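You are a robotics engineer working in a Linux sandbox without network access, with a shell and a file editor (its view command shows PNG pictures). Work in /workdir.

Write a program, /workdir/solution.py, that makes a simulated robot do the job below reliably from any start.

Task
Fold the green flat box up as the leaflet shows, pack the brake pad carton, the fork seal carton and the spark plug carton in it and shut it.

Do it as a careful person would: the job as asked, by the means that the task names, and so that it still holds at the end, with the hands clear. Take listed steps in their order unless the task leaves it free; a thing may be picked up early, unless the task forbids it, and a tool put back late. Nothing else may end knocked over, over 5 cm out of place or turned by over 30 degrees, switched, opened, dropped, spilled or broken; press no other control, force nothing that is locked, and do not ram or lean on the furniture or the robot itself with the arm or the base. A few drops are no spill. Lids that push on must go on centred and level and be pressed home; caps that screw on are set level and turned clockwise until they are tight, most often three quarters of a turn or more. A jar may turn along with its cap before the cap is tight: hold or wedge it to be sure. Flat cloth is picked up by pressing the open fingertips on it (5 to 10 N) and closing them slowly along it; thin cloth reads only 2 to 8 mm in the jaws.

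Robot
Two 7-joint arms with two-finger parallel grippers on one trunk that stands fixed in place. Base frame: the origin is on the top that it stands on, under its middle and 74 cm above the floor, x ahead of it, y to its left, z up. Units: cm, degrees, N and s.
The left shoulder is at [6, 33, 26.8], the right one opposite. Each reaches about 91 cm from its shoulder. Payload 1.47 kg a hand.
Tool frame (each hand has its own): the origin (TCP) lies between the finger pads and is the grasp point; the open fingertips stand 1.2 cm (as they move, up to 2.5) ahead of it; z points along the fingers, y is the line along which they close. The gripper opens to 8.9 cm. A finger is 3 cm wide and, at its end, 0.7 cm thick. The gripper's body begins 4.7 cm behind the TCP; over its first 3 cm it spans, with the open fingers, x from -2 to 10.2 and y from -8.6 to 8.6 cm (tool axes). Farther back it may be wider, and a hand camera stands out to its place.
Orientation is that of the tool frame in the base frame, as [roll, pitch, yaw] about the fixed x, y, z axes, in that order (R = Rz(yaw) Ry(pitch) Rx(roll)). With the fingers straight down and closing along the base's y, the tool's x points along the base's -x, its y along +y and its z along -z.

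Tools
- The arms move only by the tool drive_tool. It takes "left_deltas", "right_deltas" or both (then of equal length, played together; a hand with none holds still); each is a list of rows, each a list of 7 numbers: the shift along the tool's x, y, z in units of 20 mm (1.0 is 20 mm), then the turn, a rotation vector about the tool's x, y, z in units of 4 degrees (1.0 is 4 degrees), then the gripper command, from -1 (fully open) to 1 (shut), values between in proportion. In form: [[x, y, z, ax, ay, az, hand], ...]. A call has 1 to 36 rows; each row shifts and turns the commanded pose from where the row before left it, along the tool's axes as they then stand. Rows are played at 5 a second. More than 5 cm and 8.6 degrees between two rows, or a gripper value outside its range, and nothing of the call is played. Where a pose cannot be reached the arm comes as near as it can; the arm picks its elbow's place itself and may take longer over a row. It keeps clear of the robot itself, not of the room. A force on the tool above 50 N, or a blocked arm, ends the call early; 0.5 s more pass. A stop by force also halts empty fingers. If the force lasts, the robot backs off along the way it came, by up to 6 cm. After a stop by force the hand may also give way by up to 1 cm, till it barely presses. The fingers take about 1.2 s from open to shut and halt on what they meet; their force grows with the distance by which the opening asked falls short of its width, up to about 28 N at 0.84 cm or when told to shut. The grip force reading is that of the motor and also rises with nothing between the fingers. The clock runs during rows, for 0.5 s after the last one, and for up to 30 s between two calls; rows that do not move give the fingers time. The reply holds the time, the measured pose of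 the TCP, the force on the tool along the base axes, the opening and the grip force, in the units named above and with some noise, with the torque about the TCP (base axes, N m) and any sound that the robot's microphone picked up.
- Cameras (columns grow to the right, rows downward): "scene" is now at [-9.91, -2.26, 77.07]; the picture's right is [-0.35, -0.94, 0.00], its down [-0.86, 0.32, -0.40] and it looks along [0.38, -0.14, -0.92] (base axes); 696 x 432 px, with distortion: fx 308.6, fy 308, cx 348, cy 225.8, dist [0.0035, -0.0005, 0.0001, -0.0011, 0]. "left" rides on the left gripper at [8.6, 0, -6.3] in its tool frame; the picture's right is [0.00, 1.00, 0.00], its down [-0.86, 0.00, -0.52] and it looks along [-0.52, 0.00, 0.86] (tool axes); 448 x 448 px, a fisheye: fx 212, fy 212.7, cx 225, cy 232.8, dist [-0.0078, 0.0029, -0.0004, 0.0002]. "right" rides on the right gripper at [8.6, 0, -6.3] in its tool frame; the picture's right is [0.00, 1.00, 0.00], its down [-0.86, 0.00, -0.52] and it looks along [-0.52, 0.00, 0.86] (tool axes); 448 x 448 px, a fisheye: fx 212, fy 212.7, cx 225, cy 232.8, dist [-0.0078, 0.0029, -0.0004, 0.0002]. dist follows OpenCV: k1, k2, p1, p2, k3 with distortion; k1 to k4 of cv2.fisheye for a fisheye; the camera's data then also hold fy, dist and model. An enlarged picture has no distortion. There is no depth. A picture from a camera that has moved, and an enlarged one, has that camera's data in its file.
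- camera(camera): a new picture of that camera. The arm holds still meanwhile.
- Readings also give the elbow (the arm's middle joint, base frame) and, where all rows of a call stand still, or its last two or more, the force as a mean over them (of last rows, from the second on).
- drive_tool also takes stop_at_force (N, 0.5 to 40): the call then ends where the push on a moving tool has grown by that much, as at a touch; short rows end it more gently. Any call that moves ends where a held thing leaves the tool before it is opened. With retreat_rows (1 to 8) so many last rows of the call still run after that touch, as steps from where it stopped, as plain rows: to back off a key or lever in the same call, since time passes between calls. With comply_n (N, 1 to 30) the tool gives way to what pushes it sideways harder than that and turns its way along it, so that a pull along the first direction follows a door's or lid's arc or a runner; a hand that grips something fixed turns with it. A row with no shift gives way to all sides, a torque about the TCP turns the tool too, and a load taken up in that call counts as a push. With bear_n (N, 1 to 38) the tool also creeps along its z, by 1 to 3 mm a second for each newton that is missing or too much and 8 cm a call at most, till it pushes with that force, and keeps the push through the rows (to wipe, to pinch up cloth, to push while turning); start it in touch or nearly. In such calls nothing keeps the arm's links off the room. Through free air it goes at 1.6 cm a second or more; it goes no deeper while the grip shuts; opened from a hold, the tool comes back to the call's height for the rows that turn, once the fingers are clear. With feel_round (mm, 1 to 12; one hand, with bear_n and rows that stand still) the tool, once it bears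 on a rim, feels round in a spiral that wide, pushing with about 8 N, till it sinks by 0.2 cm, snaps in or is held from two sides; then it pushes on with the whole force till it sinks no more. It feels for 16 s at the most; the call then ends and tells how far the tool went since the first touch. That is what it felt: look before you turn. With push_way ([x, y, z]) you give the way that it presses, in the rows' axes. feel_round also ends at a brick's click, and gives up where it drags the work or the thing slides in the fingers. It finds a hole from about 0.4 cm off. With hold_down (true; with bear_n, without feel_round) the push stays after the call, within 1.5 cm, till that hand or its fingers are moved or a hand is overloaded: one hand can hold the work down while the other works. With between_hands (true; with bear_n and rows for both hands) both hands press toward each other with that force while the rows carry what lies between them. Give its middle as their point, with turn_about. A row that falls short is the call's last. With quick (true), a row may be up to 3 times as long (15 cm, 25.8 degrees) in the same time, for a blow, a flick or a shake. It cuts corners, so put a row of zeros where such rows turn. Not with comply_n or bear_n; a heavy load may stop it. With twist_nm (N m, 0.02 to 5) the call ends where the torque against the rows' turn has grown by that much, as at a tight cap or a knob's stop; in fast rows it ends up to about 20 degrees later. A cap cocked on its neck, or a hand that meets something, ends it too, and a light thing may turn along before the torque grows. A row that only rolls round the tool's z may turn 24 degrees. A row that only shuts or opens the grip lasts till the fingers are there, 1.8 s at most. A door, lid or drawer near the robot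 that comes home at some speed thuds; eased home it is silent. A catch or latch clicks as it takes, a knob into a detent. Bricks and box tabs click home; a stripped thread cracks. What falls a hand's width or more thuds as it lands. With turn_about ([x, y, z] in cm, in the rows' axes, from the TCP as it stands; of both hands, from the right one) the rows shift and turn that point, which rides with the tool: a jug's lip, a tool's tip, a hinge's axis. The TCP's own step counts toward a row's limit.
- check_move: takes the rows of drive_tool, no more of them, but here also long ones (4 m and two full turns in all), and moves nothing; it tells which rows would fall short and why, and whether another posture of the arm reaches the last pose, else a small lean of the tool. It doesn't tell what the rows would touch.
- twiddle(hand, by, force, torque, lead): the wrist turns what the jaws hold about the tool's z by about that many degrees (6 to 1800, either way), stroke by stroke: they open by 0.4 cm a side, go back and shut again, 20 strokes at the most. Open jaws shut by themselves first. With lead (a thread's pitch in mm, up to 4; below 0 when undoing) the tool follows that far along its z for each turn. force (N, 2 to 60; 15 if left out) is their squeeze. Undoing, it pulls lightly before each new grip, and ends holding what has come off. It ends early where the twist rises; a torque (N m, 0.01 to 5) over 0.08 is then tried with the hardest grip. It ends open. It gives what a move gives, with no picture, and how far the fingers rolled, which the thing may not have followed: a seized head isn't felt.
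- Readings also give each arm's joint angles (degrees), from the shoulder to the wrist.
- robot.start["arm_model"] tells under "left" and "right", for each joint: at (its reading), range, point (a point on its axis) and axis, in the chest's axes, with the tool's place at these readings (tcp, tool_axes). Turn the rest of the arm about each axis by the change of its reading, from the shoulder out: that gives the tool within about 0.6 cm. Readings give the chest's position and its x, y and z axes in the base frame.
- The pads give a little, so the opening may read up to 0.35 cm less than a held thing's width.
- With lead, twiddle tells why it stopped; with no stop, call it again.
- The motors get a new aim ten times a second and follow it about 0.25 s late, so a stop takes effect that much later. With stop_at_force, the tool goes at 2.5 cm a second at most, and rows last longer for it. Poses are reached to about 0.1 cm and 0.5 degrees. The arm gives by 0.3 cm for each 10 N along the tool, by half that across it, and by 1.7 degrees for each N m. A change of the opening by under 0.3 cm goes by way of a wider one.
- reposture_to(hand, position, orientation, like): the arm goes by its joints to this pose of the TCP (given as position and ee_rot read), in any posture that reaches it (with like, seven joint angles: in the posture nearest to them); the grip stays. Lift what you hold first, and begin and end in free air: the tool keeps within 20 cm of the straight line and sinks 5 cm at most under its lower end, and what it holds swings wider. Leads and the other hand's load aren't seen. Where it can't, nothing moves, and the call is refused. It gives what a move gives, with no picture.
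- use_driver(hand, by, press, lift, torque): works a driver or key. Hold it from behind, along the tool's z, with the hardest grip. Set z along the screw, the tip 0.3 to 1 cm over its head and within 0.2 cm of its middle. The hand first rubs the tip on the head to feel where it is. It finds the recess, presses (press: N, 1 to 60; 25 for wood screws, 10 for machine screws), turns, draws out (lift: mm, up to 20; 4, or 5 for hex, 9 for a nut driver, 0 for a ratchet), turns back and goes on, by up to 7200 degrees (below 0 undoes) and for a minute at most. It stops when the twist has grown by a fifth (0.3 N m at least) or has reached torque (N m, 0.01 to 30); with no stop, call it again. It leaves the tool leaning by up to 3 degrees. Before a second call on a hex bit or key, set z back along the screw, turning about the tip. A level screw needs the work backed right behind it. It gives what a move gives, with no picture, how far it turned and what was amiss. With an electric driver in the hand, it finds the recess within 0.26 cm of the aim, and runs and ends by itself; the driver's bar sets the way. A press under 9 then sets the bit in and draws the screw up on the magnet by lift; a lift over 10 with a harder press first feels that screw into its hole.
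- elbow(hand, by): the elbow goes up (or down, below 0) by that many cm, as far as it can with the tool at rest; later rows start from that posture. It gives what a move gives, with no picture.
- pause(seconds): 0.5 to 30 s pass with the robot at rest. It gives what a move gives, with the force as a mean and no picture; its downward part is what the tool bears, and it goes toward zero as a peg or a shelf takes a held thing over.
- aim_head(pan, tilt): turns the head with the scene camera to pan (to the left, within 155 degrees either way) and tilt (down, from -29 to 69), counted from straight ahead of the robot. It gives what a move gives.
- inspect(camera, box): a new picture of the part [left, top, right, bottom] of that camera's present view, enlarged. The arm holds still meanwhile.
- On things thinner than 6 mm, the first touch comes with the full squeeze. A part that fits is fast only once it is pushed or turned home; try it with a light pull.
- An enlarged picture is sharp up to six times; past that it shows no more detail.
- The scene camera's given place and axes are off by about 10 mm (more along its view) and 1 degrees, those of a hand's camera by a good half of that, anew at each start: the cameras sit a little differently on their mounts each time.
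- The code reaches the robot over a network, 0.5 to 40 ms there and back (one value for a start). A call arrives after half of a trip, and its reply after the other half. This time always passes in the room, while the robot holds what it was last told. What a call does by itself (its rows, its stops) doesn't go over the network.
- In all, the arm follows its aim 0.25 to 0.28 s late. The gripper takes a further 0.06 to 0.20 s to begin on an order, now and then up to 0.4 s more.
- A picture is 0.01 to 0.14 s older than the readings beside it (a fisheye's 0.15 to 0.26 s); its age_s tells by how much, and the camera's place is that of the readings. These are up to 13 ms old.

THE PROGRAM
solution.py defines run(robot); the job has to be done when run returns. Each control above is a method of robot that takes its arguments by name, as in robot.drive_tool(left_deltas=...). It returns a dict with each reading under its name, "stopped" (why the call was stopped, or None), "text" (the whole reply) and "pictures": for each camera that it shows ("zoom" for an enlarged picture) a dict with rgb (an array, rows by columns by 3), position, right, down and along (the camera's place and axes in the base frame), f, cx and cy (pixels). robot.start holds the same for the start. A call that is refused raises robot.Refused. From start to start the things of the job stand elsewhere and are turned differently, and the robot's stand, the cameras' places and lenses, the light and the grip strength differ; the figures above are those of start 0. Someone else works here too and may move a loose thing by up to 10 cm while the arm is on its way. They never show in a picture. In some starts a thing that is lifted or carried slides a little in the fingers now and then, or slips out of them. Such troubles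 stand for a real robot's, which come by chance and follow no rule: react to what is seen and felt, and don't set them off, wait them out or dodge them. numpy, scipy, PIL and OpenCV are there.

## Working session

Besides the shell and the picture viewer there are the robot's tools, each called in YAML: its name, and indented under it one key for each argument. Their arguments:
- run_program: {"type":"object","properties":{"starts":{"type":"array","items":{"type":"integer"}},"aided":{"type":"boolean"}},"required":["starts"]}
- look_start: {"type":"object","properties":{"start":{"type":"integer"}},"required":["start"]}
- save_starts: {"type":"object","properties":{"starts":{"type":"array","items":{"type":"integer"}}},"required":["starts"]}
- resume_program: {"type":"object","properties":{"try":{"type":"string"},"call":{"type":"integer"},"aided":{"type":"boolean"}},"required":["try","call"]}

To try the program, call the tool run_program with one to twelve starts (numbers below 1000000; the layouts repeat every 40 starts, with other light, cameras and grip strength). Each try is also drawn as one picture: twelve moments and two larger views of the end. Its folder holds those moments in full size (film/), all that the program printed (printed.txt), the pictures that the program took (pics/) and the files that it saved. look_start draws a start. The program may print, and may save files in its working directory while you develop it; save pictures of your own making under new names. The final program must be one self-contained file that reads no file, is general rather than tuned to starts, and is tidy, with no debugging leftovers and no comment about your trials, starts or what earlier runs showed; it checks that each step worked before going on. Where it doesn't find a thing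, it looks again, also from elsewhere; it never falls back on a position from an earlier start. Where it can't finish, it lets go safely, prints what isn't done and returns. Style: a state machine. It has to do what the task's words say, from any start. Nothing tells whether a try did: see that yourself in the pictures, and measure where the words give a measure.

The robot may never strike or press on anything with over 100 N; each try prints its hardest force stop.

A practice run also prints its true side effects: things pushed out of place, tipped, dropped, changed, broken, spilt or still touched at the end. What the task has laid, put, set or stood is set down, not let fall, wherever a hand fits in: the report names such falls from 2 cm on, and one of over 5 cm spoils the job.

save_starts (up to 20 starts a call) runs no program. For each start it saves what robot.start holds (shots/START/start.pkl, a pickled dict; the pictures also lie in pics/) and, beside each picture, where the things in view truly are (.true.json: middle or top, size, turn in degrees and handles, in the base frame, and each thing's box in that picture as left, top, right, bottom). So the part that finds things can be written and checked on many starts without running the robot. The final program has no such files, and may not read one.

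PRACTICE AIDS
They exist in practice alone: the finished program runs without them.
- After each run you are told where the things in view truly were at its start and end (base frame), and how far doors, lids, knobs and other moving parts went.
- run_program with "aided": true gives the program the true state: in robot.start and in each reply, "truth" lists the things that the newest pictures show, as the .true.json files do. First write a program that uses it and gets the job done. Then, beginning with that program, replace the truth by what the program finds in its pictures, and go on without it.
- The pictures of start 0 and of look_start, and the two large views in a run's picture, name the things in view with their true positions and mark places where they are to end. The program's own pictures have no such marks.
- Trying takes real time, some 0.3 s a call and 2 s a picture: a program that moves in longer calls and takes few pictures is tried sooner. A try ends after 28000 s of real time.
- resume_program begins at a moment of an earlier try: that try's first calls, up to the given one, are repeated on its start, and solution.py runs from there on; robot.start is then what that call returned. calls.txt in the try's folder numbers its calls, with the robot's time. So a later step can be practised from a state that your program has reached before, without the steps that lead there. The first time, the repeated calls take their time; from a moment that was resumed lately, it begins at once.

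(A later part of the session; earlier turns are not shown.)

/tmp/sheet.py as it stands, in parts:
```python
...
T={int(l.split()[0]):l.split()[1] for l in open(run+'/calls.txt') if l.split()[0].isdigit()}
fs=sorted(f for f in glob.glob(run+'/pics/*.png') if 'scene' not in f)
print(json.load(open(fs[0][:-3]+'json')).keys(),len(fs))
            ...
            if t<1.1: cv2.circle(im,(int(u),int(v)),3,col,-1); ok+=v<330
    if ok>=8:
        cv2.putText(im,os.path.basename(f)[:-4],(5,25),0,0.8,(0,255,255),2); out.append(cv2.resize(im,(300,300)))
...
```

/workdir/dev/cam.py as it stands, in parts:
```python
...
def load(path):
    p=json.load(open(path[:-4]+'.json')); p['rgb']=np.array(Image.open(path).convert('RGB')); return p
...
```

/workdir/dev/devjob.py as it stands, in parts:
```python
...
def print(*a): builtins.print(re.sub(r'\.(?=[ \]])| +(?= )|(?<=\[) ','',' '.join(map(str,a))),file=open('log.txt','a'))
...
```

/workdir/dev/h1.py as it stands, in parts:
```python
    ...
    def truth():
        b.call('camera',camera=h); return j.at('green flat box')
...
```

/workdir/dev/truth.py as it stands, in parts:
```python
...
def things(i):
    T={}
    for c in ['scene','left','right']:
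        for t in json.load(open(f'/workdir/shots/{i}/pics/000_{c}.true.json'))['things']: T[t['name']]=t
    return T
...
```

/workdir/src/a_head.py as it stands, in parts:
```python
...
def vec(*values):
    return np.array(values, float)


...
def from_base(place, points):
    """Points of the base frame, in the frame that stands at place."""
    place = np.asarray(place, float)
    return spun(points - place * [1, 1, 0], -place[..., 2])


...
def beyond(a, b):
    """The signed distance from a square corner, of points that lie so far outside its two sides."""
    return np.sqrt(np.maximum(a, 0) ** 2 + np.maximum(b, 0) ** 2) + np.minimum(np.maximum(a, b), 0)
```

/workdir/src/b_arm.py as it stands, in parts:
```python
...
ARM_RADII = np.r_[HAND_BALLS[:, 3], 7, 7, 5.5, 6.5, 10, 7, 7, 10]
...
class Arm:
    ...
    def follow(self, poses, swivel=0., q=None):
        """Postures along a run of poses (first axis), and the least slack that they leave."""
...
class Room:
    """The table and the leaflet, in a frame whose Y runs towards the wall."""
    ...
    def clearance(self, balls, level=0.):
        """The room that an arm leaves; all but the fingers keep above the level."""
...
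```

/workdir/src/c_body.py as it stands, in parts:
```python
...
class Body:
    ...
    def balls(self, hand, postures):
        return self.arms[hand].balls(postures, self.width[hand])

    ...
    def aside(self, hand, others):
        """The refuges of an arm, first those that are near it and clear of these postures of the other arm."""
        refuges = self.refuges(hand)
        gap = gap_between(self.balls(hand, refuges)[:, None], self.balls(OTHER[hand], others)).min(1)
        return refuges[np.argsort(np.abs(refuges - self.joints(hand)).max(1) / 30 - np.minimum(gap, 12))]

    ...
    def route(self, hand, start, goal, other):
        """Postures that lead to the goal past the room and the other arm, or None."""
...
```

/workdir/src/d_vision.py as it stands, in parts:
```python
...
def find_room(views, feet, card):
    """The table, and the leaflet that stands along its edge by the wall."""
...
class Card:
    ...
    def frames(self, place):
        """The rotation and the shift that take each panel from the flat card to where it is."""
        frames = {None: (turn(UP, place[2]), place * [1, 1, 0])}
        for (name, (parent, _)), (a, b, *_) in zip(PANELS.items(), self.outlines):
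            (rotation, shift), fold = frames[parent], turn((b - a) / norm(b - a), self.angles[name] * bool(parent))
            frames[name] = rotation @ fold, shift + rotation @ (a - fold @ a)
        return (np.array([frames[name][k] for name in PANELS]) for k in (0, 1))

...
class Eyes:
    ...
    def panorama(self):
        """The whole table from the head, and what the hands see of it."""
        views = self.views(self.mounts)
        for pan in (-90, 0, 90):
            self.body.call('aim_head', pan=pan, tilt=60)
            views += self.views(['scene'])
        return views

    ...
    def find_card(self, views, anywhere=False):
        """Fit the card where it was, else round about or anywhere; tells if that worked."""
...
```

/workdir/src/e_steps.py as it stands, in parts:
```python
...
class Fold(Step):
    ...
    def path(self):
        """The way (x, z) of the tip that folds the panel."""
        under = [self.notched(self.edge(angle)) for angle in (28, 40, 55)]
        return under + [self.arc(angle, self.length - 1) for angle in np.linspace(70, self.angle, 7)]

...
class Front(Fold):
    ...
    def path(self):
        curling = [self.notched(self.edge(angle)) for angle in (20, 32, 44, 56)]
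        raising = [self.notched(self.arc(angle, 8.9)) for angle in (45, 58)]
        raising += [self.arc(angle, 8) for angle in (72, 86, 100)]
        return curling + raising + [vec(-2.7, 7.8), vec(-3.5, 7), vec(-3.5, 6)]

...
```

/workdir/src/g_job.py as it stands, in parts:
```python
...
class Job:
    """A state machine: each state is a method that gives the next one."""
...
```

View /tmp/sheet.png

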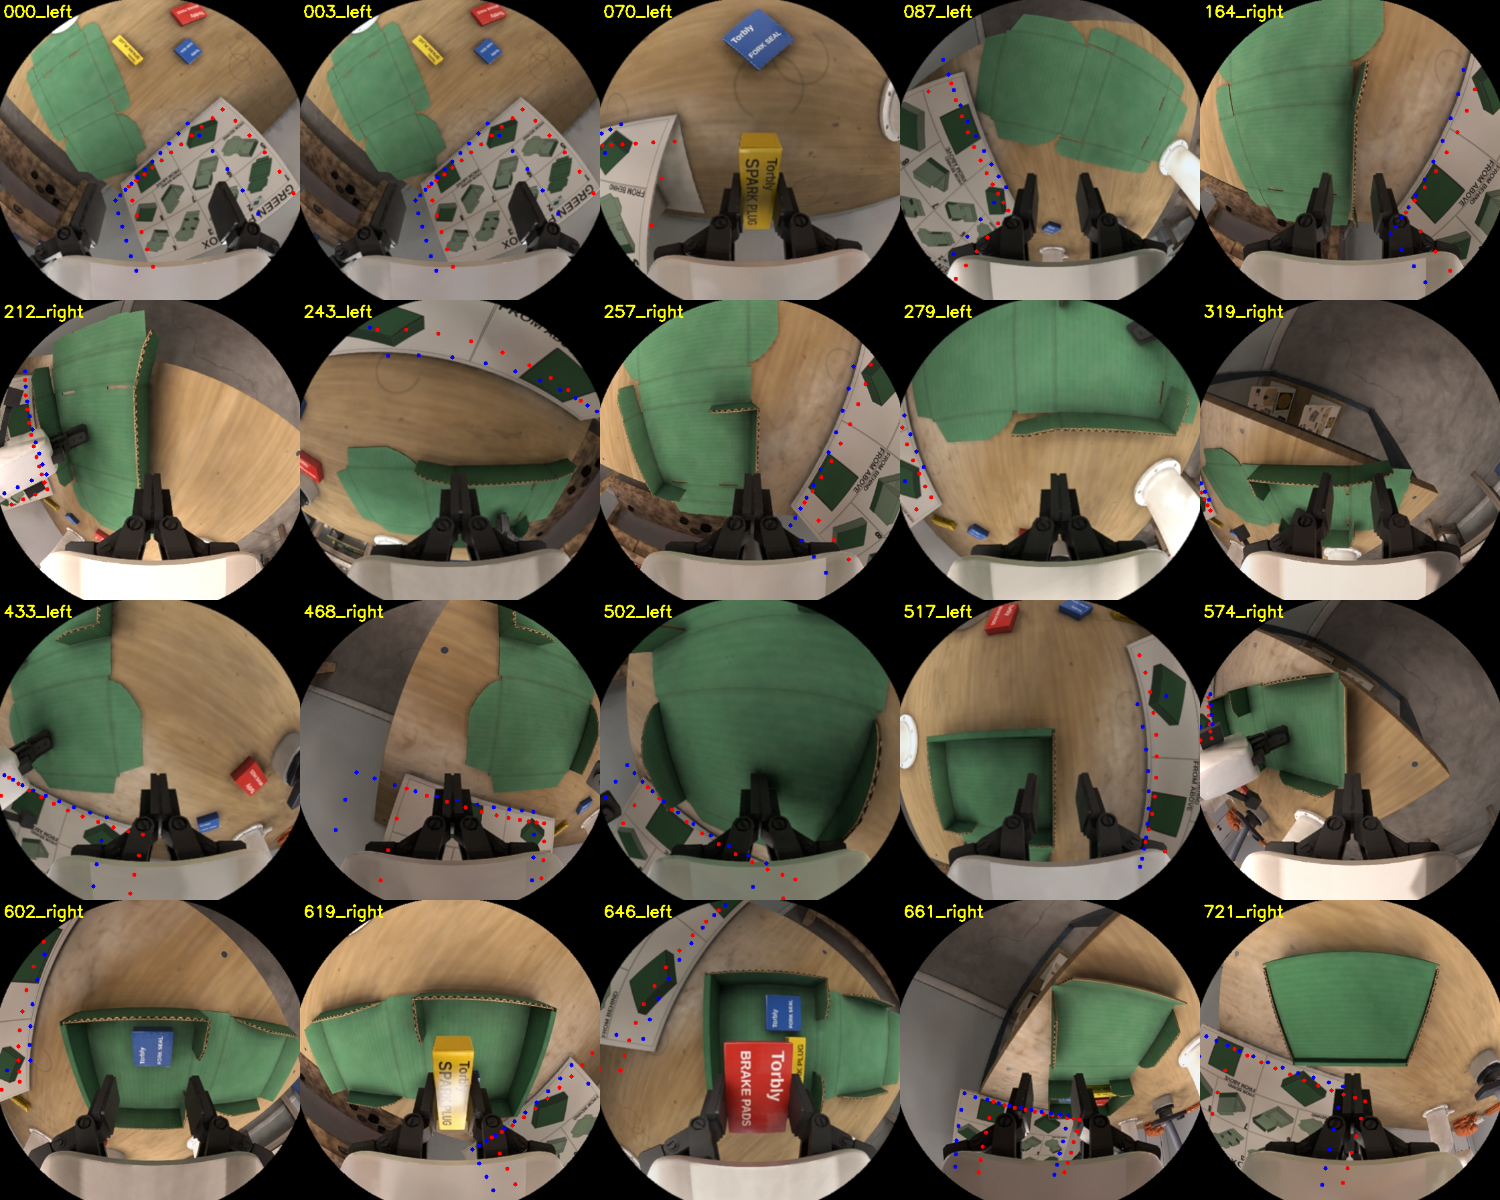

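```bash
cd /workdir && sed -e "s/if 'scene' not in f)/if 'scene' not in f and 570<int(os.path.basename(f)[:3])<640)/; s/if ok>=8:/print(os.path.basename(f),p.round(0),end='; ')\n    if 1:/" /tmp/sheet.py > /tmp/sheet2.py && python /tmp/sheet2.py
```

```text
dict_keys(['position', 'right', 'down', 'along', 'f', 'cx', 'cy', 'fy', 'dist', 'model', 'age_s']) 14
573_left.png [ 25. -32.   8.]; 574_right.png [ 38. -56.  17.]; 579_right.png [12. 12. 18.]; 583_right.png [12. 12. 13.]; 591_right.png [ 49. -24.  18.]; 594_right.png [ 49. -23.  16.]; 602_right.png [ 49. -23.  18.]; 607_right.png [24. 15. 18.]; 611_right.png [24. 15. 13.]; 619_right.png [ 24. -21.  18.]; 622_right.png [ 24. -21.  16.]; 629_right.png [ 24. -21.  18.]; 633_left.png [ 8.  5. 21.]; 638_left.png [ 8.  5. 16.]; 14
```

View /tmp/sheet.png

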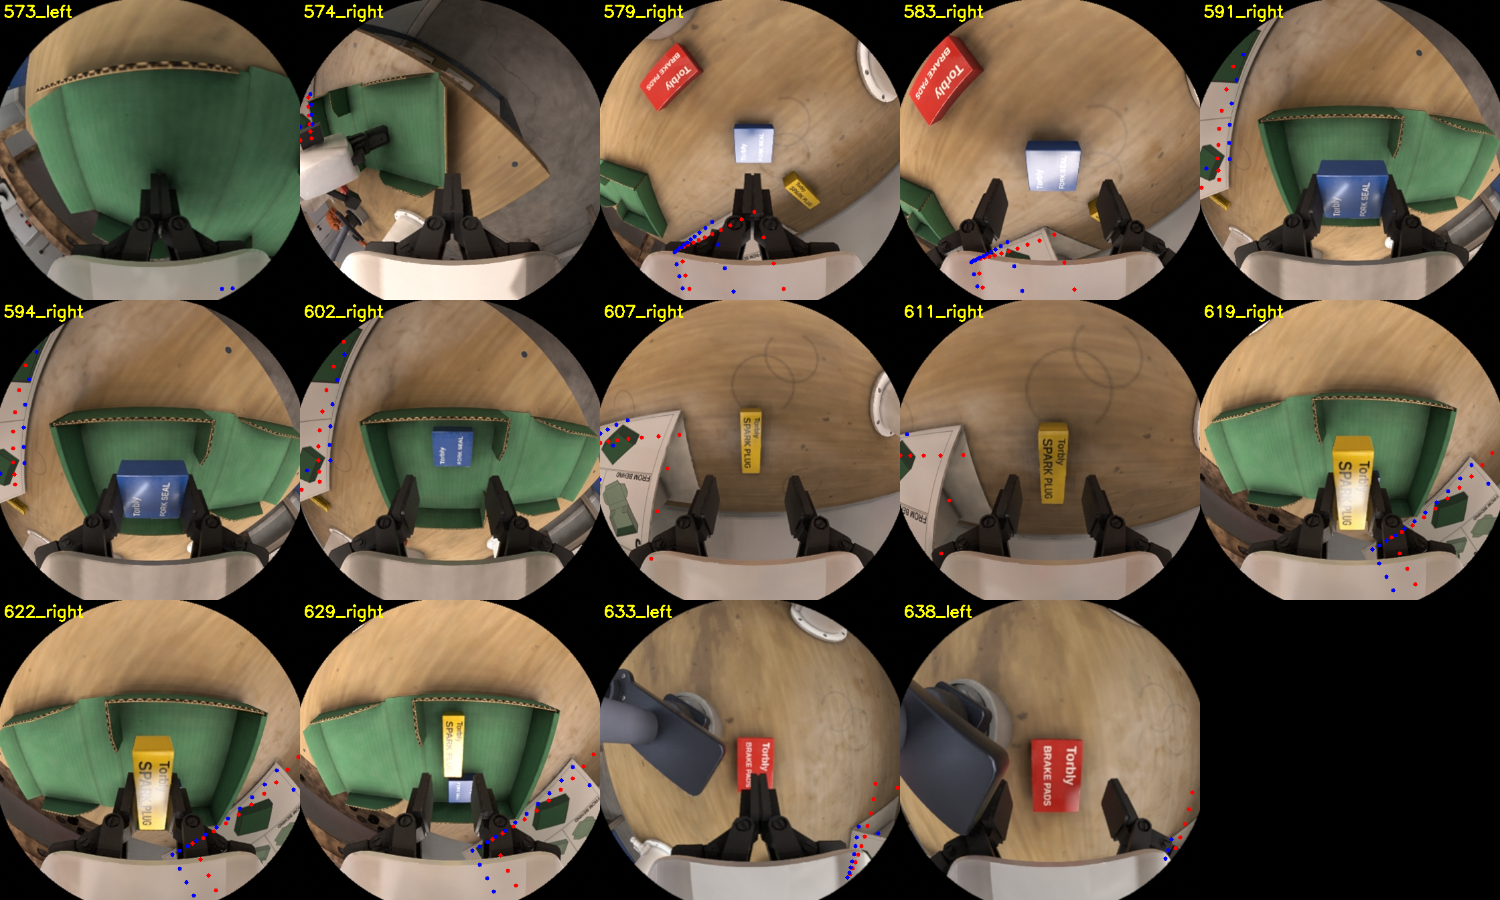

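```bash
cd /workdir && sed -n 605,622p runs/076_start3025/calls.txt; sed -n '/    def rise/,$p' src/c_body.py; sed -n '/^def find_room/,/^def find_carton/p' src/d_vision.py; sed -n '/^class View/,/def project/p' src/d_vision.py; sed -n '/^class Eyes/,/def fit_card/p' src/d_vision.py
```

```text
605 880.4 s pause
606 880.5 s camera
607 882.5 s reposture_to
608 887.1 s reposture_to
609 888.1 s pause
610 888.2 s camera
611 888.2 s camera
612 890.3 s drive_tool
613 893.1 s drive_tool
614 894.8 s drive_tool
615 895.6 s drive_tool
616 896.5 s drive_tool
617 897.3 s drive_tool
618 898.3 s pause
619 898.4 s camera
620 898.4 s camera
621 900.2 s drive_tool
622 903.4 s drive_tool
    def rise(self, hand, more=0., **options):
        """Lift a hand straight up until its fingertips are clear of the box, or higher by so much."""
        short = self.level + more + 6 - self.aim[hand][0][2]
        if short > 0.5:
            self.shift(hand, short * UP, **options)

    def raised(self, hand, posture):
        """A posture with the hand lifted if that is needed to keep it above the box."""
        position, rotation = self.arms[hand].frames(posture)[:2]
        return self.arms[hand].solve(position + UP * max(0, self.level + 4 - position[2]), rotation, posture)[0]

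    def balls(self, hand, postures):
        return self.arms[hand].balls(postures, self.width[hand])

    def refuges(self, hand):
        """Postures that are drawn back towards the arm's foot, in that part of the room where the arm is."""
        arm, now = self.arms[hand], self.joints(hand)
        postures = np.array([[[way, back, 0, elbow, 0, wrist, now[6]]
                              for back, elbow, wrist in ((-25, 95, 110), (-35, 125, 90), (-50, 155, 75))]
                             for way in np.arange(-60, 136, 15) * arm.sense * np.sign(arm.foot[1])])
        parts, count = ndimage.label(self.room.clearance(self.balls(hand, postures)) > 3)
        if not count:
            raise Trouble(f'the {hand} arm has no room to draw back')
        nearest = np.where(parts > 0, np.abs(postures[..., 0] - now[0]), np.inf).argmin()
        return postures[parts == parts.flat[nearest]]

    def aside(self, hand, others):
        """The refuges of an arm, first those that are near it and clear of these postures of the other arm."""
        refuges = self.refuges(hand)
        gap = gap_between(self.balls(hand, refuges)[:, None], self.balls(OTHER[hand], others)).min(1)
        return refuges[np.argsort(np.abs(refuges - self.joints(hand)).max(1) / 30 - np.minimum(gap, 12))]

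    def free(self, hand, postures, other):
        """The room that an arm has in postures, with the other arm in its posture."""
        balls = self.balls(hand, postures)
        return np.min([self.room.clearance(balls, self.level), balls[:, :2, 2].min(1) - self.level - 1.5,
                       gap_between(balls, self.balls(OTHER[hand], other)) - self.shyness], 0)

    def route(self, hand, start, goal, other):
        """Postures that lead to the goal past the room and the other arm, or None."""
        arm, ends = self.arms[hand], np.array([start, goal])
        if gap_between(self.balls(hand, goal), self.balls(OTHER[hand], other)) < 1.2:
            return None
        position, rotation = arm.frames(ends)[:2]
        inward = (arm.foot - position) * [1, 1, 0]
        vias = [arm.solve(position + share * inward + UP * np.maximum(0, height - position[:, 2:]), rotation, ends)[0]
                for share in (0, 0.15, 0.35) for height in (self.level + 8, 28, 42)]
        vias += [np.c_[np.repeat(self.refuges(hand)[:, :6], 2, 0), np.tile(ends[:, 6], len(self.refuges(hand)))]]
        vias = np.clip(np.concatenate(vias), arm.low + 3, arm.high - 3)
        nodes = np.r_[ends, vias[self.free(hand, vias, other) > 1.5]]
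        need = np.minimum(self.free(hand, nodes, other) - 0.7, 1.5)
        spans = np.abs((nodes[:, None] - nodes) * [1, 1.5, 1, 1, 0.5, 0.5, 0.4])
        lengths, checked = spans.max(-1) + 0.2 * spans.sum(-1) + 20, set()
        for _ in range(400):
            before, way = dijkstra(lengths, indices=0, return_predecessors=True)[1], [1]
            if before[1] < 0:
                break
            while way[0]:
                way.insert(0, before[way[0]])
            edges = set(zip(way, way[1:])) - checked
            if not edges:
                return list(nodes[way[1:]])
            for a, b in edges:
                checked |= {(a, b), (b, a)}
                free = self.free(hand, np.linspace(nodes[a], nodes[b], int(lengths[a, b] / 4)), other)
                tight = (np.maximum(3.5 - free, 0) ** 2).sum()
                lengths[a, b] = lengths[b, a] = (lengths[a, b] + tight) * (free.min() >= min(need[a], need[b]))
        return None

    def itineraries(self, goals):
        """Orders in which the arms might go to their goals: at once, or with one or both stepping aside first."""
        for order in itertools.permutations(goals.items()):
            yield order
        for both, rank, hand in itertools.product((False, True), (0, 2, 6), goals):
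            other = OTHER[hand]
            way = np.linspace(self.joints(hand), goals[hand], 6)
            first = [(hand, self.aside(hand, self.joints(other)[None])[0])] * both
            yield (first + [(other, self.aside(other, way)[:rank + 1][-1])]
                   + [(each, goals[each]) for each in (hand, other) if each in goals])

    def swing(self, hand, goal, halvings=2):
        """Go straight to a posture by the joints, in halves where the robot refuses the whole."""
        start = self.joints(hand)
        if np.abs(goal - start).max() < 1:
            return
        position, rotation = self.arms[hand].frames(goal)[:2]
        try:
            reply = self.call('reposture_to', hand=hand, position=position.tolist(), like=goal.tolist(),
                              orientation=Rotation.from_matrix(rotation).as_euler('xyz', degrees=True).tolist())
        except self.robot.Refused as refusal:
            if not halvings:
                self.shyness = min(self.shyness + 1.5, 6.5)
                raise Trouble(f'the {hand} arm may not move: {refusal}')
            self.swing(hand, (start + goal) / 2, halvings - 1)
            self.swing(hand, goal, halvings - 1)
            return
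        self.aim[hand] = position, rotation
        if reply['stopped']:
            self.aim = {each: self.pose(each) for each in HANDS}
            raise Trouble(f"the {hand} arm was stopped on its way: {reply['stopped']}")

    def travel(self, goals):
        """Bring one arm or both to postures."""
        for hand in HANDS:
            self.rise(hand)
        for stops in self.itineraries(goals):
            at, legs = {hand: self.joints(hand) for hand in HANDS}, []
            for hand, goal in stops:
                route = self.route(hand, at[hand], goal, at[OTHER[hand]])
                if route is None:
                    break
                at[hand] = goal
                legs += [(hand, posture) for posture in route]
            else:
                for hand, posture in legs:
                    self.swing(hand, posture)
                return
        raise Trouble('the arms find no free way')

    def enter(self, hand, postures):
        """Bring an arm to the first of some postures, and the other one out of the way of them all."""
        other, goals = OTHER[hand], {hand: postures[0]}
        if gap_between(self.balls(hand, postures), self.balls(other, self.joints(other))).min() < 6:
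            goals[other] = self.aside(other, postures)[0]
        self.travel(goals)
def find_room(views, feet, card):
    """The table, and the leaflet that stands along its edge by the wall."""
    def shown(images, points):
        return (votes(views, images, to_base(places, points)) > 0).any(0).mean(1)

    def round_foot(margins):
        return np.concatenate([along([(-x, 2, 0), (-x, -y, 0), (x, -y, 0), (x, 2, 0)], 2)
                               for x, y in np.add.outer(margins, (21, 9.6))])
    (yaw, low, high), best = find_table(views), (-np.inf,)
    face = np.array([(x, 13.5 * up - 9.6, 26.5 * up) for x in np.linspace(-19, 19, 20) for up in np.arange(1, 8) / 10])
    under, around = round_foot((-0.4, -1.4, -2.4)), round_foot((0.4, 1.4, 2.4))
    greens, woods = [view.colour('green') for view in views], [view.wood() for view in views]
    blank = to_base(card.place, card.marks[::16])
    for _ in range(2):      # either long edge may be the one by the wall
        places = np.array(list(itertools.product(np.arange(low[0] + 15, high[0] - 12), high[1] - np.arange(10, 16),
                                                 range(-6, 7, 3))))
        places = (spun(places, yaw) + UP * yaw)[:, None]
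        places = places[(np.abs(from_base(places, blank)) > [19, 6, 9]).any(2).all(1)]
        scores = 5 * np.minimum(shown(greens, face), 0.15) + shown(list(map(np.maximum, woods, greens)), around)
        scores -= 1.5 * shown(woods, under) + np.abs(places[:, 0, 2] - yaw) / 300
        if scores.max() > best[0]:
            best = scores.max(), Room(yaw, low, high, places[scores.argmax(), 0], feet)
        yaw, low, high = yaw + 180, -high, -low
    return best[1]


def symmetric(half):
    """The outline of a panel in the middle of the card, from one half of it."""
    return [(-half[0][0], half[0][1])] + half + [(-x, y) for x, y in half[:0:-1]]


def flipped(outline):
    """The outline of a panel's twin on the other side."""
    outline = [(-x, y) for x, y in outline]
    return outline[1::-1] + outline[:1:-1]


PANELS = {      # the panel that each hangs on, and its flat outline: anticlockwise, beginning with that crease
    'floor': (None, symmetric([(SIDE_X, -WALL_Y), (SIDE_X, WALL_Y)])),
    'front wall': ('floor', symmetric([(-9.8, -WALL_Y), (-9.8, -12.96)])),
    'wall top': ('front wall', symmetric([(-9.4, -12.96), (-9.4, -13.64)])),
    'inner wall': ('wall top', symmetric([(-9.37, -13.64), (-9.05, -18.25)])),
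    'back wall': ('floor', symmetric([(9.68, WALL_Y), (9.68, LID_Y)])),
    'lid': ('back wall', symmetric([(WING_X, LID_Y), (WING_X, FLAP_Y)])),
    'lid flap': ('lid', symmetric([(8.7, FLAP_Y), (7.4, 32.23)])),
    'right side': ('floor', [(SIDE_X, EAR_Y), (SIDE_X, -EAR_Y), (14.44, -EAR_Y), (14.44, EAR_Y)]),
    'right front ear': ('right side', [(14.25, -EAR_Y), (9.95, -EAR_Y), (9.95, -13.76), (13.25, -13.76),
                                       (14.25, -11.7)]),
    'right back ear': ('right side', [(9.95, EAR_Y), (14.25, EAR_Y), (14.25, 11.35), (13.28, 13.35), (9.95, 13.35)]),
    'right lid wing': ('lid', [(WING_X, 27.65), (WING_X, 13.45), (10.3, 14), (11.3, 14.85), (12.36, 16.35),
                               (13.18, 18.25), (13.18, 26.05)])}
PANELS.update({name.replace('right', 'left'): (parent.replace('right', 'left'), flipped(outline))
               for name, (parent, outline) in PANELS.items() if name.startswith('right')})


class Card:
    """The box as hinged slabs, green on their faces and creases but not on their cut edges, fitted to pictures."""

    def __init__(self):
        self.place, self.angles = np.zeros(3), dict.fromkeys(PANELS, 0.)
        self.outlines = [np.array([(x, y, CARD / 2) for x, y in outline]) for _, outline in PANELS.values()]
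        self.moves = np.eye(len(PANELS), dtype=bool)      # the creases that move each panel
        for i, (parent, _) in enumerate(PANELS.values()):
            if parent:
                self.moves[i] |= self.moves[list(PANELS).index(parent)]
        self.planes = np.tile([0., 0, 1, CARD], (len(PANELS), 9, 1))    # that bound each slab: normal and offset
        self.green = np.ones((len(PANELS), 9), bool)
        self.planes[:, 1], marks = (0, 0, -1, 0), []
        for i, outline in enumerate(self.outlines):
            for k, (a, b) in enumerate(zip(outline, np.roll(outline, -1, 0)), 2):
                way, count = (b - a) / norm(b - a), int(norm(b - a) / 0.6) + 1
                outward = np.cross(way, UP)
                beside = ((a + b) / 2 + 0.05 * outward)[:2].tolist()
                self.planes[i, k] = *outward, outward @ a
                self.green[i, k] = any(cv2.pointPolygonTest(np.float32(other), beside, False) > 0
                                       for _, other in PANELS.values())
                marks += [(i, *(a + share * (b - a) + face * UP), *way)
                          for share in (np.arange(count) + 0.5) / count for face in (-CARD / 2, CARD / 2)]
        marks = np.array(marks)     # points along the slabs' edges: panel, place and direction
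        self.owners, self.marks, self.ways = marks[:, 0].astype(int), marks[:, 1:4], marks[:, 4:]
        middles = np.array([outline.mean(0) for outline in self.outlines])[self.owners]
        self.spots = middles + (self.marks - middles) * np.random.default_rng(0).uniform(0.2, 0.95, (len(marks), 1))

    def frames(self, place):
        """The rotation and the shift that take each panel from the flat card to where it is."""
        frames = {None: (turn(UP, place[2]), place * [1, 1, 0])}
        for (name, (parent, _)), (a, b, *_) in zip(PANELS.items(), self.outlines):
            (rotation, shift), fold = frames[parent], turn((b - a) / norm(b - a), self.angles[name] * bool(parent))
            frames[name] = rotation @ fold, shift + rotation @ (a - fold @ a)
        return (np.array([frames[name][k] for name in PANELS]) for k in (0, 1))

    def folded(self, points):
        """Points of the flat card, one for each mark, where the folds and the card's place take them."""
        rotations, shifts = self.frames(self.place)
        return np.einsum('nij,nj->ni', rotations[self.owners], points) + shifts[self.owners]

    def solids(self):
        """The corners of the folded panels, in the box frame."""
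        return [outline @ rotation.T + shift
                for outline, rotation, shift in zip(self.outlines, *self.frames(np.zeros(3)))]

    def cast(self, eye, points):
        """Whether the rays through points meet green card, and at which share of the way they meet the card."""
        rotations, shifts = self.frames(self.place)
        normals = self.planes[..., :3] @ rotations.swapaxes(1, 2)
        room = self.planes[..., 3] + np.einsum('pkc,pc->pk', normals, shifts - eye)
        slopes = np.tensordot(points - eye, normals, (1, 2)) + 1e-12
        entries, exits = np.where(slopes < 0, room / slopes, 0), np.where(slopes > 0, room / slopes, np.inf)
        shares = np.where(entries.max(2) < exits.min(2), entries.max(2), np.inf)
        rays, panels = np.arange(len(points)), shares.argmin(1)
        return self.green[panels, entries[rays, panels].argmax(1)] & np.isfinite(shares.min(1)), shares.min(1)

    def borders(self, view, reach):
        """Marks where the green should end in a view: panel, point, way out of the green, pixel size,
        and how far along that way it does end, which is infinite if not within reach."""
        eye, points = view.eye, self.folded(self.marks)
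        across = np.cross(points - eye, self.folded(self.marks + self.ways) - points)
        fit = np.isfinite(view.sample(view.open, points[None])[0]) & (norm(across) > 0.3 * norm(points - eye))
        owners, points, across = self.owners[fit], points[fit], across[fit] / norm(across[fit])[:, None]
< truncated lines 263-612 >
...EAR_Y), (SIDE_X, -EAR_Y), (14.44, -EAR_Y), (14.44, EAR_Y)]),
    'right front ear': ('right side', [(14.25, -EAR_Y), (9.95, -EAR_Y), (9.95, -13.76), (13.25, -13.76),
                                       (14.25, -11.7)]),
    'right back ear': ('right side', [(9.95, EAR_Y), (14.25, EAR_Y), (14.25, 11.35), (13.28, 13.35), (9.95, 13.35)]),
    'right lid wing': ('lid', [(WING_X, 27.65), (WING_X, 13.45), (10.3, 14), (11.3, 14.85), (12.36, 16.35),
                               (13.18, 18.25), (13.18, 26.05)])}
PANELS.update({name.replace('right', 'left'): (parent.replace('right', 'left'), flipped(outline))
               for name, (parent, outline) in PANELS.items() if name.startswith('right')})


class Card:
    """The box as hinged slabs, green on their faces and creases but not on their cut edges, fitted to pictures."""

    def __init__(self):
        self.place, self.angles = np.zeros(3), dict.fromkeys(PANELS, 0.)
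        self.outlines = [np.array([(x, y, CARD / 2) for x, y in outline]) for _, outline in PANELS.values()]
        self.moves = np.eye(len(PANELS), dtype=bool)      # the creases that move each panel
        for i, (parent, _) in enumerate(PANELS.values()):
            if parent:
                self.moves[i] |= self.moves[list(PANELS).index(parent)]
        self.planes = np.tile([0., 0, 1, CARD], (len(PANELS), 9, 1))    # that bound each slab: normal and offset
        self.green = np.ones((len(PANELS), 9), bool)
        self.planes[:, 1], marks = (0, 0, -1, 0), []
        for i, outline in enumerate(self.outlines):
            for k, (a, b) in enumerate(zip(outline, np.roll(outline, -1, 0)), 2):
                way, count = (b - a) / norm(b - a), int(norm(b - a) / 0.6) + 1
                outward = np.cross(way, UP)
                beside = ((a + b) / 2 + 0.05 * outward)[:2].tolist()
                self.planes[i, k] = *outward, outward @ a
                self.green[i, k] = any(cv2.pointPolygonTest(np.float32(other), beside, False) > 0
                                       for _, other in PANELS.values())
                marks += [(i, *(a + share * (b - a) + face * UP), *way)
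                          for share in (np.arange(count) + 0.5) / count for face in (-CARD / 2, CARD / 2)]
        marks = np.array(marks)     # points along the slabs' edges: panel, place and direction
        self.owners, self.marks, self.ways = marks[:, 0].astype(int), marks[:, 1:4], marks[:, 4:]
        middles = np.array([outline.mean(0) for outline in self.outlines])[self.owners]
        self.spots = middles + (self.marks - middles) * np.random.default_rng(0).uniform(0.2, 0.95, (len(marks), 1))

    def frames(self, place):
        """The rotation and the shift that take each panel from the flat card to where it is."""
        frames = {None: (turn(UP, place[2]), place * [1, 1, 0])}
        for (name, (parent, _)), (a, b, *_) in zip(PANELS.items(), self.outlines):
            (rotation, shift), fold = frames[parent], turn((b - a) / norm(b - a), self.angles[name] * bool(parent))
            frames[name] = rotation @ fold, shift + rotation @ (a - fold @ a)
        return (np.array([frames[name][k] for name in PANELS]) for k in (0, 1))

    def folded(self, points):
        """Points of the flat card, one for each mark, where the folds and the card's place take them."""
        rotations, shifts = self.frames(self.place)
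        return np.einsum('nij,nj->ni', rotations[self.owners], points) + shifts[self.owners]

    def solids(self):
        """The corners of the folded panels, in the box frame."""
        return [outline @ rotation.T + shift
                for outline, rotation, shift in zip(self.outlines, *self.frames(np.zeros(3)))]

    def cast(self, eye, points):
        """Whether the rays through points meet green card, and at which share of the way they meet the card."""
        rotations, shifts = self.frames(self.place)
        normals = self.planes[..., :3] @ rotations.swapaxes(1, 2)
        room = self.planes[..., 3] + np.einsum('pkc,pc->pk', normals, shifts - eye)
        slopes = np.tensordot(points - eye, normals, (1, 2)) + 1e-12
        entries, exits = np.where(slopes < 0, room / slopes, 0), np.where(slopes > 0, room / slopes, np.inf)
        shares = np.where(entries.max(2) < exits.min(2), entries.max(2), np.inf)
        rays, panels = np.arange(len(points)), shares.argmin(1)
        return self.green[panels, entries[rays, panels].argmax(1)] & np.isfinite(shares.min(1)), shares.min(1)

    def borders(self, view, reach):
        """Marks where the green should end in a view: panel, point, way out of the green, pixel size,
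        and how far along that way it does end, which is infinite if not within reach."""
        eye, points = view.eye, self.folded(self.marks)
        across = np.cross(points - eye, self.folded(self.marks + self.ways) - points)
        fit = np.isfinite(view.sample(view.open, points[None])[0]) & (norm(across) > 0.3 * norm(points - eye))
        owners, points, across = self.owners[fit], points[fit], across[fit] / norm(across[fit])[:, None]
        pixel = norm(points - eye) / view.focal[0]
        beside = points + np.multiply.outer([-0.2, -1, -1.8, 0.2, 1, 1.8], pixel[:, None] * across)
        green, share = (part.reshape(2, 3, -1) for part in self.cast(eye, beside.reshape(-1, 3)))
        fit = (green.all(1) & ~green.any(1)[::-1]).any(0) & (share[:, 0].max(0) > 1 - 0.1 / norm(points - eye))
        across = across * (2 * green[0, 0, :, None] - 1)
        owners, points, pixel, across = owners[fit], points[fit], pixel[fit], across[fit]
        if not len(points):
            return owners, points, across, pixel, pixel
        steps = np.linspace(-1, 1, 41) * (reach + 3 * pixel[:, None])
        values = view.sample(view.colour('green'), points[:, None] + steps[..., None] * across[:, None])
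        inner, outer = values[:, :-1], values[:, 1:]
        ends = steps[:, :-1] + np.diff(steps) * inner / np.maximum(inner - outer, 1e-6)
        ends = np.where((inner > 0) & (outer <= 0), ends, np.inf)
        return owners, points, across, pixel, ends[np.arange(len(ends)), np.abs(ends).argmin(1)]

    def misfits(self, view, mounts, reach):
        """For the borders in a view: how they shift with the place, the folds and the mounts, how far off they are,
        and how much of that may be noise."""
        rotations, shifts = self.frames(self.place)
        ends = np.einsum('pij,pkj->kpi', rotations, [outline[:2] for outline in self.outlines]) + shifts
        creases = (ends[1] - ends[0]) / norm(ends[1] - ends[0])[:, None]
        owners, points, across, pixel, miss = self.borders(view, reach)
        by_yaw = np.radians(np.cross(points - self.place * [1, 1, 0], across)[:, 2:])
        by_fold = np.radians(np.einsum('npi,pi->np', np.cross(points[:, None] - ends[0], across[:, None]), creases))
        by_mount = -np.c_[across @ view.axes, np.radians(np.cross(points - view.eye, across) @ view.axes)]
        slopes = [across[:, :2], by_yaw, by_fold * self.moves[owners]]
        slopes += [by_mount * (mount is view.mount) for mount, _ in mounts]
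        return np.concatenate(slopes, 1), miss, np.hypot(0.08, 0.8 * pixel)

    def fit(self, views, doubt, mounts, reaches):
        """Move the card, and the mounts that come with a doubt, until its borders lie on those of the views.

        Tells the share of the borders that do, or nothing if they leave the place in doubt."""
        def state():
            return np.concatenate([self.place, list(self.angles.values()), *(mount for mount, _ in mounts)])
        raised = self.moves @ (np.array(list(self.angles.values())) != 0)
        doubts = [doubt, [1e-3], np.where(raised, 6., 1.)[1:], *(np.full(6, spread) for _, spread in mounts)]
        prior, firmness = state(), np.diag(np.concatenate(doubts) ** -2.)
        prior[3 + len(PANELS):] = 0
        for reach in reaches:
            slopes, miss, noise = map(np.concatenate, zip(*(self.misfits(view, mounts, reach) for view in views)))
            found, change = np.isfinite(miss), np.zeros(len(prior))
            agreed = np.abs(miss) < 2.5 * noise
            slopes, miss, noise = slopes[found], miss[found], noise[found]
            for _ in range(4):
                weights = (3 * noise) ** -2 / (1 + ((miss - slopes @ change) / np.maximum(noise, reach / 3)) ** 2) ** 2
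                knowledge = firmness + slopes.T @ (weights[:, None] * slopes)
                change = np.linalg.solve(knowledge, slopes.T @ (weights * miss) + firmness @ (prior - state()))
            self.place, folds, *rest = np.split(state() + change, np.cumsum([3, len(PANELS)] + [6] * len(mounts)))
            self.angles = dict(zip(PANELS, folds * raised))
            for (mount, _), value in zip(mounts, rest):
                mount[:] = value
        return agreed.sum() / (len(agreed) + 5) * (np.diag(np.linalg.inv(knowledge))[:3] < [0.25, 0.25, 4]).all()

    def gauge(self, views, shapes):
        """Take on those fold angles that explain the views clearly better than unlike ones; tells if some do."""
        known, scores, spots = self.angles, [], []
        chosen = self.moves[:, [list(PANELS).index(name) for name in shapes[0]]].any(1)[self.owners]
        for shape in shapes:
            self.angles = known | shape
            spots.append(self.folded(self.spots)[chosen])
        spots = np.random.default_rng(0).choice(np.concatenate(spots), 300)
        greens = [np.nan_to_num(view.sample(np.float32(view.evidence('green')), spots[None])[0]) for view in views]
        for shape in shapes:
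            self.angles = known | shape
            miss = np.concatenate([self.borders(view, 0.2)[4] for view in views])
            covered = sum(green @ self.cast(view.eye, spots)[0] for view, green in zip(views, greens))
            scores.append(np.maximum(1 - (miss / 0.3) ** 2, -1).sum() + covered)
        best, angles = np.argmax(scores), np.array([list(shape.values()) for shape in shapes])
        unlike = np.abs(angles - angles[best])[:, :2].sum(1) > 25
        clear = scores[best] > np.array(scores)[unlike].max(initial=-np.inf) + 16
        self.angles = known | shapes[best] if clear else known
        return clear


class Eyes:
    """The cameras, with what is known of how they sit on their mounts, and the card as they last saw it."""

    def __init__(self, body):
        self.body, self.card = body, Card()
        self.mounts = {camera: np.zeros(6) for camera in ('scene', *HANDS)}
        self.doubts = {'scene': 1., 'left': 0.5, 'right': 0.5}      # about the mounts, in cm and degrees

    def view(self, camera):
        body, balls = self.body, []
        picture = body.call('camera', camera=camera)['pictures'][camera]
        for hand, arm in body.arms.items():
            own = np.c_[arm.balls(body.joints(hand), body.opening(hand)), ARM_RADII]
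            balls += [np.delete(own, slice(8, len(HAND_BALLS) + 2), 0) if hand == camera else own]
            balls += [[(*arm.foot[:2], z, 6) for z in (0, 12)]]
        return View(picture, self.mounts[camera], np.concatenate(balls))

    def views(self, cameras):
        self.body.call('pause', seconds=0.5)
        return [self.view(camera) for camera in cameras]

    def panorama(self):
        """The whole table from the head, and what the hands see of it."""
        views = self.views(self.mounts)
        for pan in (-90, 0, 90):
            self.body.call('aim_head', pan=pan, tilt=60)
            views += self.views(['scene'])
        return views

    def overview(self):
        """The card from the head and from both hands."""
        self.body.call('aim_head', pan=float(azimuth(self.card.place)), tilt=60)
        return self.views(self.mounts)

    def fit_card(self, views, place, angles, rough):
        """Fit the card from a first guess; tells how well it then agrees with the views."""
        self.card.place, self.card.angles = place, dict(angles)
        reaches = (2.5, 2., 1.6, 1.2, 0.8, 0.5, 0.3, 0.2)[2 * (not rough):]
        mounts = [(self.mounts[camera], doubt) for camera, doubt in self.doubts.items()]
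        return self.card.fit(views, (2., 2., 5.) if rough else (1., 1., 4.), mounts, reaches)

    def find_card(self, views, anywhere=False):
        """Fit the card where it was, else round about or anywhere; tells if that worked."""
        card, trials = self.card, []
        known, angles, solids = card.place, card.angles, card.solids()
        widest = vec(25, 0, known[2]), 90, 85 if any(angles.values()) else 180     # a shut box looks alike both ways
        for centre, reach, swing in [(known, 0, 0), (known, 14, 40), widest][:2 + anywhere]:
            place = centre
            if reach:
                yaws = centre[2] + np.arange(-swing, swing + 1, 5.)
                place = search(views, 'green', solids, centre, reach, yaws, 1.)[0]
                place = search(views, 'green', solids, place, 4, place[2] + np.arange(-8, 9, 2.), 0.5)[0]
            trials.append((self.fit_card(views, place, angles, reach > 0), card.place))
            if trials[-1][0] > 0.8:
                return True
            for camera in self.doubts:
                self.mounts[camera][:] = 0
        agreement, place = max(trials, key=lambda trial: trial[0])
        if agreement > 0.55:
            return self.fit_card(views, place, angles, False) > 0
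        card.place, card.angles = known, angles
        return False
class Eyes:
    """The cameras, with what is known of how they sit on their mounts, and the card as they last saw it."""

    def __init__(self, body):
        self.body, self.card = body, Card()
        self.mounts = {camera: np.zeros(6) for camera in ('scene', *HANDS)}
        self.doubts = {'scene': 1., 'left': 0.5, 'right': 0.5}      # about the mounts, in cm and degrees

    def view(self, camera):
        body, balls = self.body, []
        picture = body.call('camera', camera=camera)['pictures'][camera]
        for hand, arm in body.arms.items():
            own = np.c_[arm.balls(body.joints(hand), body.opening(hand)), ARM_RADII]
            balls += [np.delete(own, slice(8, len(HAND_BALLS) + 2), 0) if hand == camera else own]
            balls += [[(*arm.foot[:2], z, 6) for z in (0, 12)]]
        return View(picture, self.mounts[camera], np.concatenate(balls))

    def views(self, cameras):
        self.body.call('pause', seconds=0.5)
        return [self.view(camera) for camera in cameras]

    def panorama(self):
        """The whole table from the head, and what the hands see of it."""
        views = self.views(self.mounts)
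        for pan in (-90, 0, 90):
            self.body.call('aim_head', pan=pan, tilt=60)
            views += self.views(['scene'])
        return views

    def overview(self):
        """The card from the head and from both hands."""
        self.body.call('aim_head', pan=float(azimuth(self.card.place)), tilt=60)
        return self.views(self.mounts)

    def fit_card(self, views, place, angles, rough):
```

```bash
cd /workdir && export OMP_NUM_THREADS=1 OPENBLAS_NUM_THREADS=1 && ls runs/076_start3025/pics | grep png | head -16 | tr '\n' ' '; echo; awk '$1>=550 && $1<=582' runs/076_start3025/calls.txt | tr '\n' ';'; cat > /tmp/room25.py <<'E'
import sys,glob,pickle,json
sys.path.insert(0,'/workdir/dev'); import truth
exec(''.join(open(f'/workdir/src/{n}.py').read() for n in('a_head','b_arm','c_body','d_vision','e_steps','f_plan','g_job')))
np.set_printoptions(precision=1,suppress=True,linewidth=200)
run='/workdir/runs/076_start3025/pics/'
def pic(n):
    c=json.load(open(run+n+'.json')); c['rgb']=cv2.imread(run+n+'.png')[...,::-1].copy(); return c
names=sorted(f.split('/')[-1][:-4] for f in glob.glob(run+'*.png'))
S=truth.start(25)
queue=[n for n in names if 0<int(n[:3])<13]
print(queue)
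queue=queue[:3]+queue[4:9:2]
class R:
    start=S
    def pause(s,**k): return {**S}
    aim_head=pause
    def camera(s,camera): return {**S,'pictures':{camera:pic(queue.pop(0))}}
j=Job(R()); v=j.eyes.panorama(); print(j.eyes.find_card(v,True),j.place)
r=find_room(v,[a.foot for a in j.body.arms.values()],j.card); print(r)
pickle.dump((r.yaw,r.low,r.high,r.leaflet),open('/tmp/room25.pkl','wb'))
print({k:v for k,v in truth.things(25)['box leaflet'].items() if k!='box'})
E
python /tmp/room25.py
```

```text
000_left.png 000_right.png 000_scene.png 002_scene.png 003_left.png 004_right.png 007_scene.png 010_scene.png 013_scene.png 022_right.png 027_right.png 038_right.png 047_right.png 054_left.png 058_left.png 070_left.png 
550 807.2 s drive_tool;551 808.3 s drive_tool;552 809.4 s pause;553 809.4 s camera;554 814.0 s reposture_to;555 815.2 s reposture_to;556 816.2 s reposture_to;557 817.2 s pause;558 817.2 s camera;559 818.3 s drive_tool;560 819.9 s drive_tool;561 820.9 s pause;562 821.0 s camera;563 822.8 s drive_tool;564 824.6 s drive_tool;565 826.1 s pause;566 827.3 s drive_tool;567 830.1 s reposture_to;568 831.6 s pause;569 832.7 s pause;570 832.7 s camera;571 833.7 s drive_tool;572 834.7 s pause;573 834.8 s camera;574 835.7 s drive_tool;575 837.8 s drive_tool;576 839.8 s drive_tool;577 842.4 s drive_tool;578 843.5 s drive_tool;579 844.5 s pause;580 844.6 s camera;581 846.6 s reposture_to;582 848.1 s reposture_to;['002_scene', '003_left', '004_right', '007_scene', '010_scene']Traceback (most recent call last):
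  File "/tmp/room25.py", line 18, in <module>
    j=Job(R()); v=j.eyes.panorama(); print(j.eyes.find_card(v,True),j.place)
                  ~~~~~~~~~~~~~~~^^
  File "<string>", line 880, in panorama
  File "<string>", line 873, in views
  File "<string>", line 864, in view
  File "<string>", line 258, in call
  File "/tmp/room25.py", line 17, in camera
    def camera(s,camera): return {**S,'pictures':{camera:pic(queue.pop(0))}}
                                                             ~~~~~~~~~^^^
IndexError: pop from empty list
```

```bash
cd /workdir && export OMP_NUM_THREADS=1 OPENBLAS_NUM_THREADS=1 && sed -i 's/<13\]/<14]/; /^queue=queue/d' /tmp/room25.py && cat >> /tmp/room25.py <<'E'
b=j.body; b.room=r; b.level=5.5; A=b.arms['right']; b.width['right']=2.5
def tool(n):
    c=pic(n); C=np.array([c['right'],c['down'],c['along']]).T; M=np.array([[0,1,0],[-.857,0,-.515],[-.515,0,.857]]).T
    Rr=Rotation.from_matrix(C@M.T).as_matrix(); return np.array(c['position'])-Rr@[8.6,0,-6.3],Rr
true=Room(r.yaw,r.low,r.high,vec(55.1,2.7,-45),r.feet)
p0,R0=tool('607_right'); p1,R1=tool('619_right'); print(p0,p1,R0[:,2],R1[:,2])
for sw in (0,):
    q0=A.follow([(p0,R0)],sw)[0][0]; q1=A.follow([(p1,R1)],sw)[0][0]; print(q0,q1)
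    print('route',b.route('right',q0,q1,b.aside('left',np.array([q0,q1]))[0]))
    for q in np.linspace(q0,q1,14):
        B=A.balls(q,2.5); L=from_base(true.leaflet,B); d=beyond(np.abs(L[:,0])-21,np.maximum(0.45*L[:,2]-0.89*(L[:,1]+9.6),L[:,2]-26.5))-ARM_RADII
        print(A.frames(q)[0],f'model {r.clearance(B,5.5):.1f} true {true.clearance(B,5.5):.1f} leaflet {d.min():.1f} ball {d.argmin()}')
E
python /tmp/room25.py; grep -n -A14 "^HAND_BALLS" src/*.py | cut -c1-150
```

```text
['002_scene', '003_left', '004_right', '007_scene', '010_scene', '013_scene']
True [ 29.6 -30.9 -70. ]
Room(yaw=np.float64(315.0), low=array([-96.5, -27.5]), high=array([62.5, 52.5]), leaflet=array([ 55.9,   2.8, 315. ]), feet=[array([ 6., 33.,  0.]), array([  6., -33.,   0.])])
{'name': 'box leaflet', 'centre': [55.1, 2.7, 13.3], 'size': [42.0, 19.3, 26.5], 'yaw': -45.0, 'tilt': 0, 'foot_top_z': [0.0, 26.5]}
[30.  21.2 11.9] [ 32.1 -22.3  12.2] [ 0.  0. -1.] [ 0. -0. -1.]
[  66.2   29.5   -0.    95.2   -0.2   55.2 -158.5] [  22.4  -29.    -0.   162.8   -0.3   45.9 -147.4]
route [array([  66.2,   12.5,   -0.1,  117.5,   -0.2,   49.9, -158.5]), array([  22.4,  -29. ,   -0. ,  162.8,   -0.3,   45.9, -147.4])]
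[30.  21.1 11.9] model 4.4 true 4.4 leaflet 4.7 ball 7
[32.2 17.9 12.9] model 3.8 true 3.1 leaflet 3.1 ball 5
[34.1 14.4 13.8] model 2.5 true 1.8 leaflet 1.8 ball 1
[35.6 10.8 14.5] model 3.5 true 2.9 leaflet 2.9 ball 0
[36.7  7.2 15.1] model 5.2 true 4.7 leaflet 4.7 ball 0
[37.5  3.5 15.5] model 7.2 true 6.6 leaflet 6.6 ball 0
[37.8 -0.2 15.7] model 9.3 true 8.7 leaflet 8.7 ball 0
[37.9 -3.8 15.8] model 11.5 true 10.9 leaflet 10.9 ball 0
[37.6 -7.3 15.6] model 13.7 true 13.2 leaflet 13.2 ball 0
[ 37.  -10.7  15.3] model 14.3 true 14.3 leaflet 15.5 ball 0
[ 36.1 -13.9  14.8] model 14.3 true 14.3 leaflet 17.7 ball 0
[ 35.  -16.9  14.1] model 13.1 true 13.1 leaflet 20.0 ball 0
[ 33.6 -19.7  13.3] model 10.5 true 10.5 leaflet 22.2 ball 0
[ 32.1 -22.3  12.2] model 7.8 true 7.8 leaflet 24.3 ball 0
src/b_arm.py:5:HAND_BALLS = np.array([  # x, y, z in the tool frame, radius, and share in the opening; the first four are the fingers
src/b_arm.py-6-    [0, 0, 0.9, 1.6, 0.5], [0, 0, 0.9, 1.6, -0.5], [0, 0, -1.8, 1.9, 0.5], [0, 0, -1.8, 1.9, -0.5],
src/b_arm.py-7-    [0, 2, -4, 1.9, 0.45], [0, -2, -4, 1.9, -0.45], [0, 3.2, -7.5, 2.8, 0.2], [0, -3.2, -7.5, 2.8, -0.2],
src/b_arm.py-8-    [7.8, 0, -7.8, 3.2, 0], [3.5, 0, -9, 3.5, 0], [-3.5, 0, -12, 3.2, 0], [0, 0, -13, 5, 0], [0, 0, -19, 5, 0],
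src/b_arm.py-9-    [0, 0, -24.7, 5.5, 0]])
src/b_arm.py-10-ARM_RADII = np.r_[HAND_BALLS[:, 3], 7, 7, 5.5, 6.5, 10, 7, 7, 10]
src/b_arm.py-11-
src/b_arm.py-12-
src/b_arm.py-13-def finger_length(width):
src/b_arm.py-14-    """How far the fingertips stand ahead of the TCP."""
src/b_arm.py-15-    return np.sqrt(30.25 - (width / 2 - 0.9) ** 2) - 2.98
src/b_arm.py-16-
src/b_arm.py-17-
src/b_arm.py-18-class Arm:
src/b_arm.py-19-    """Kinematics of one arm, for many postures at once."""
```

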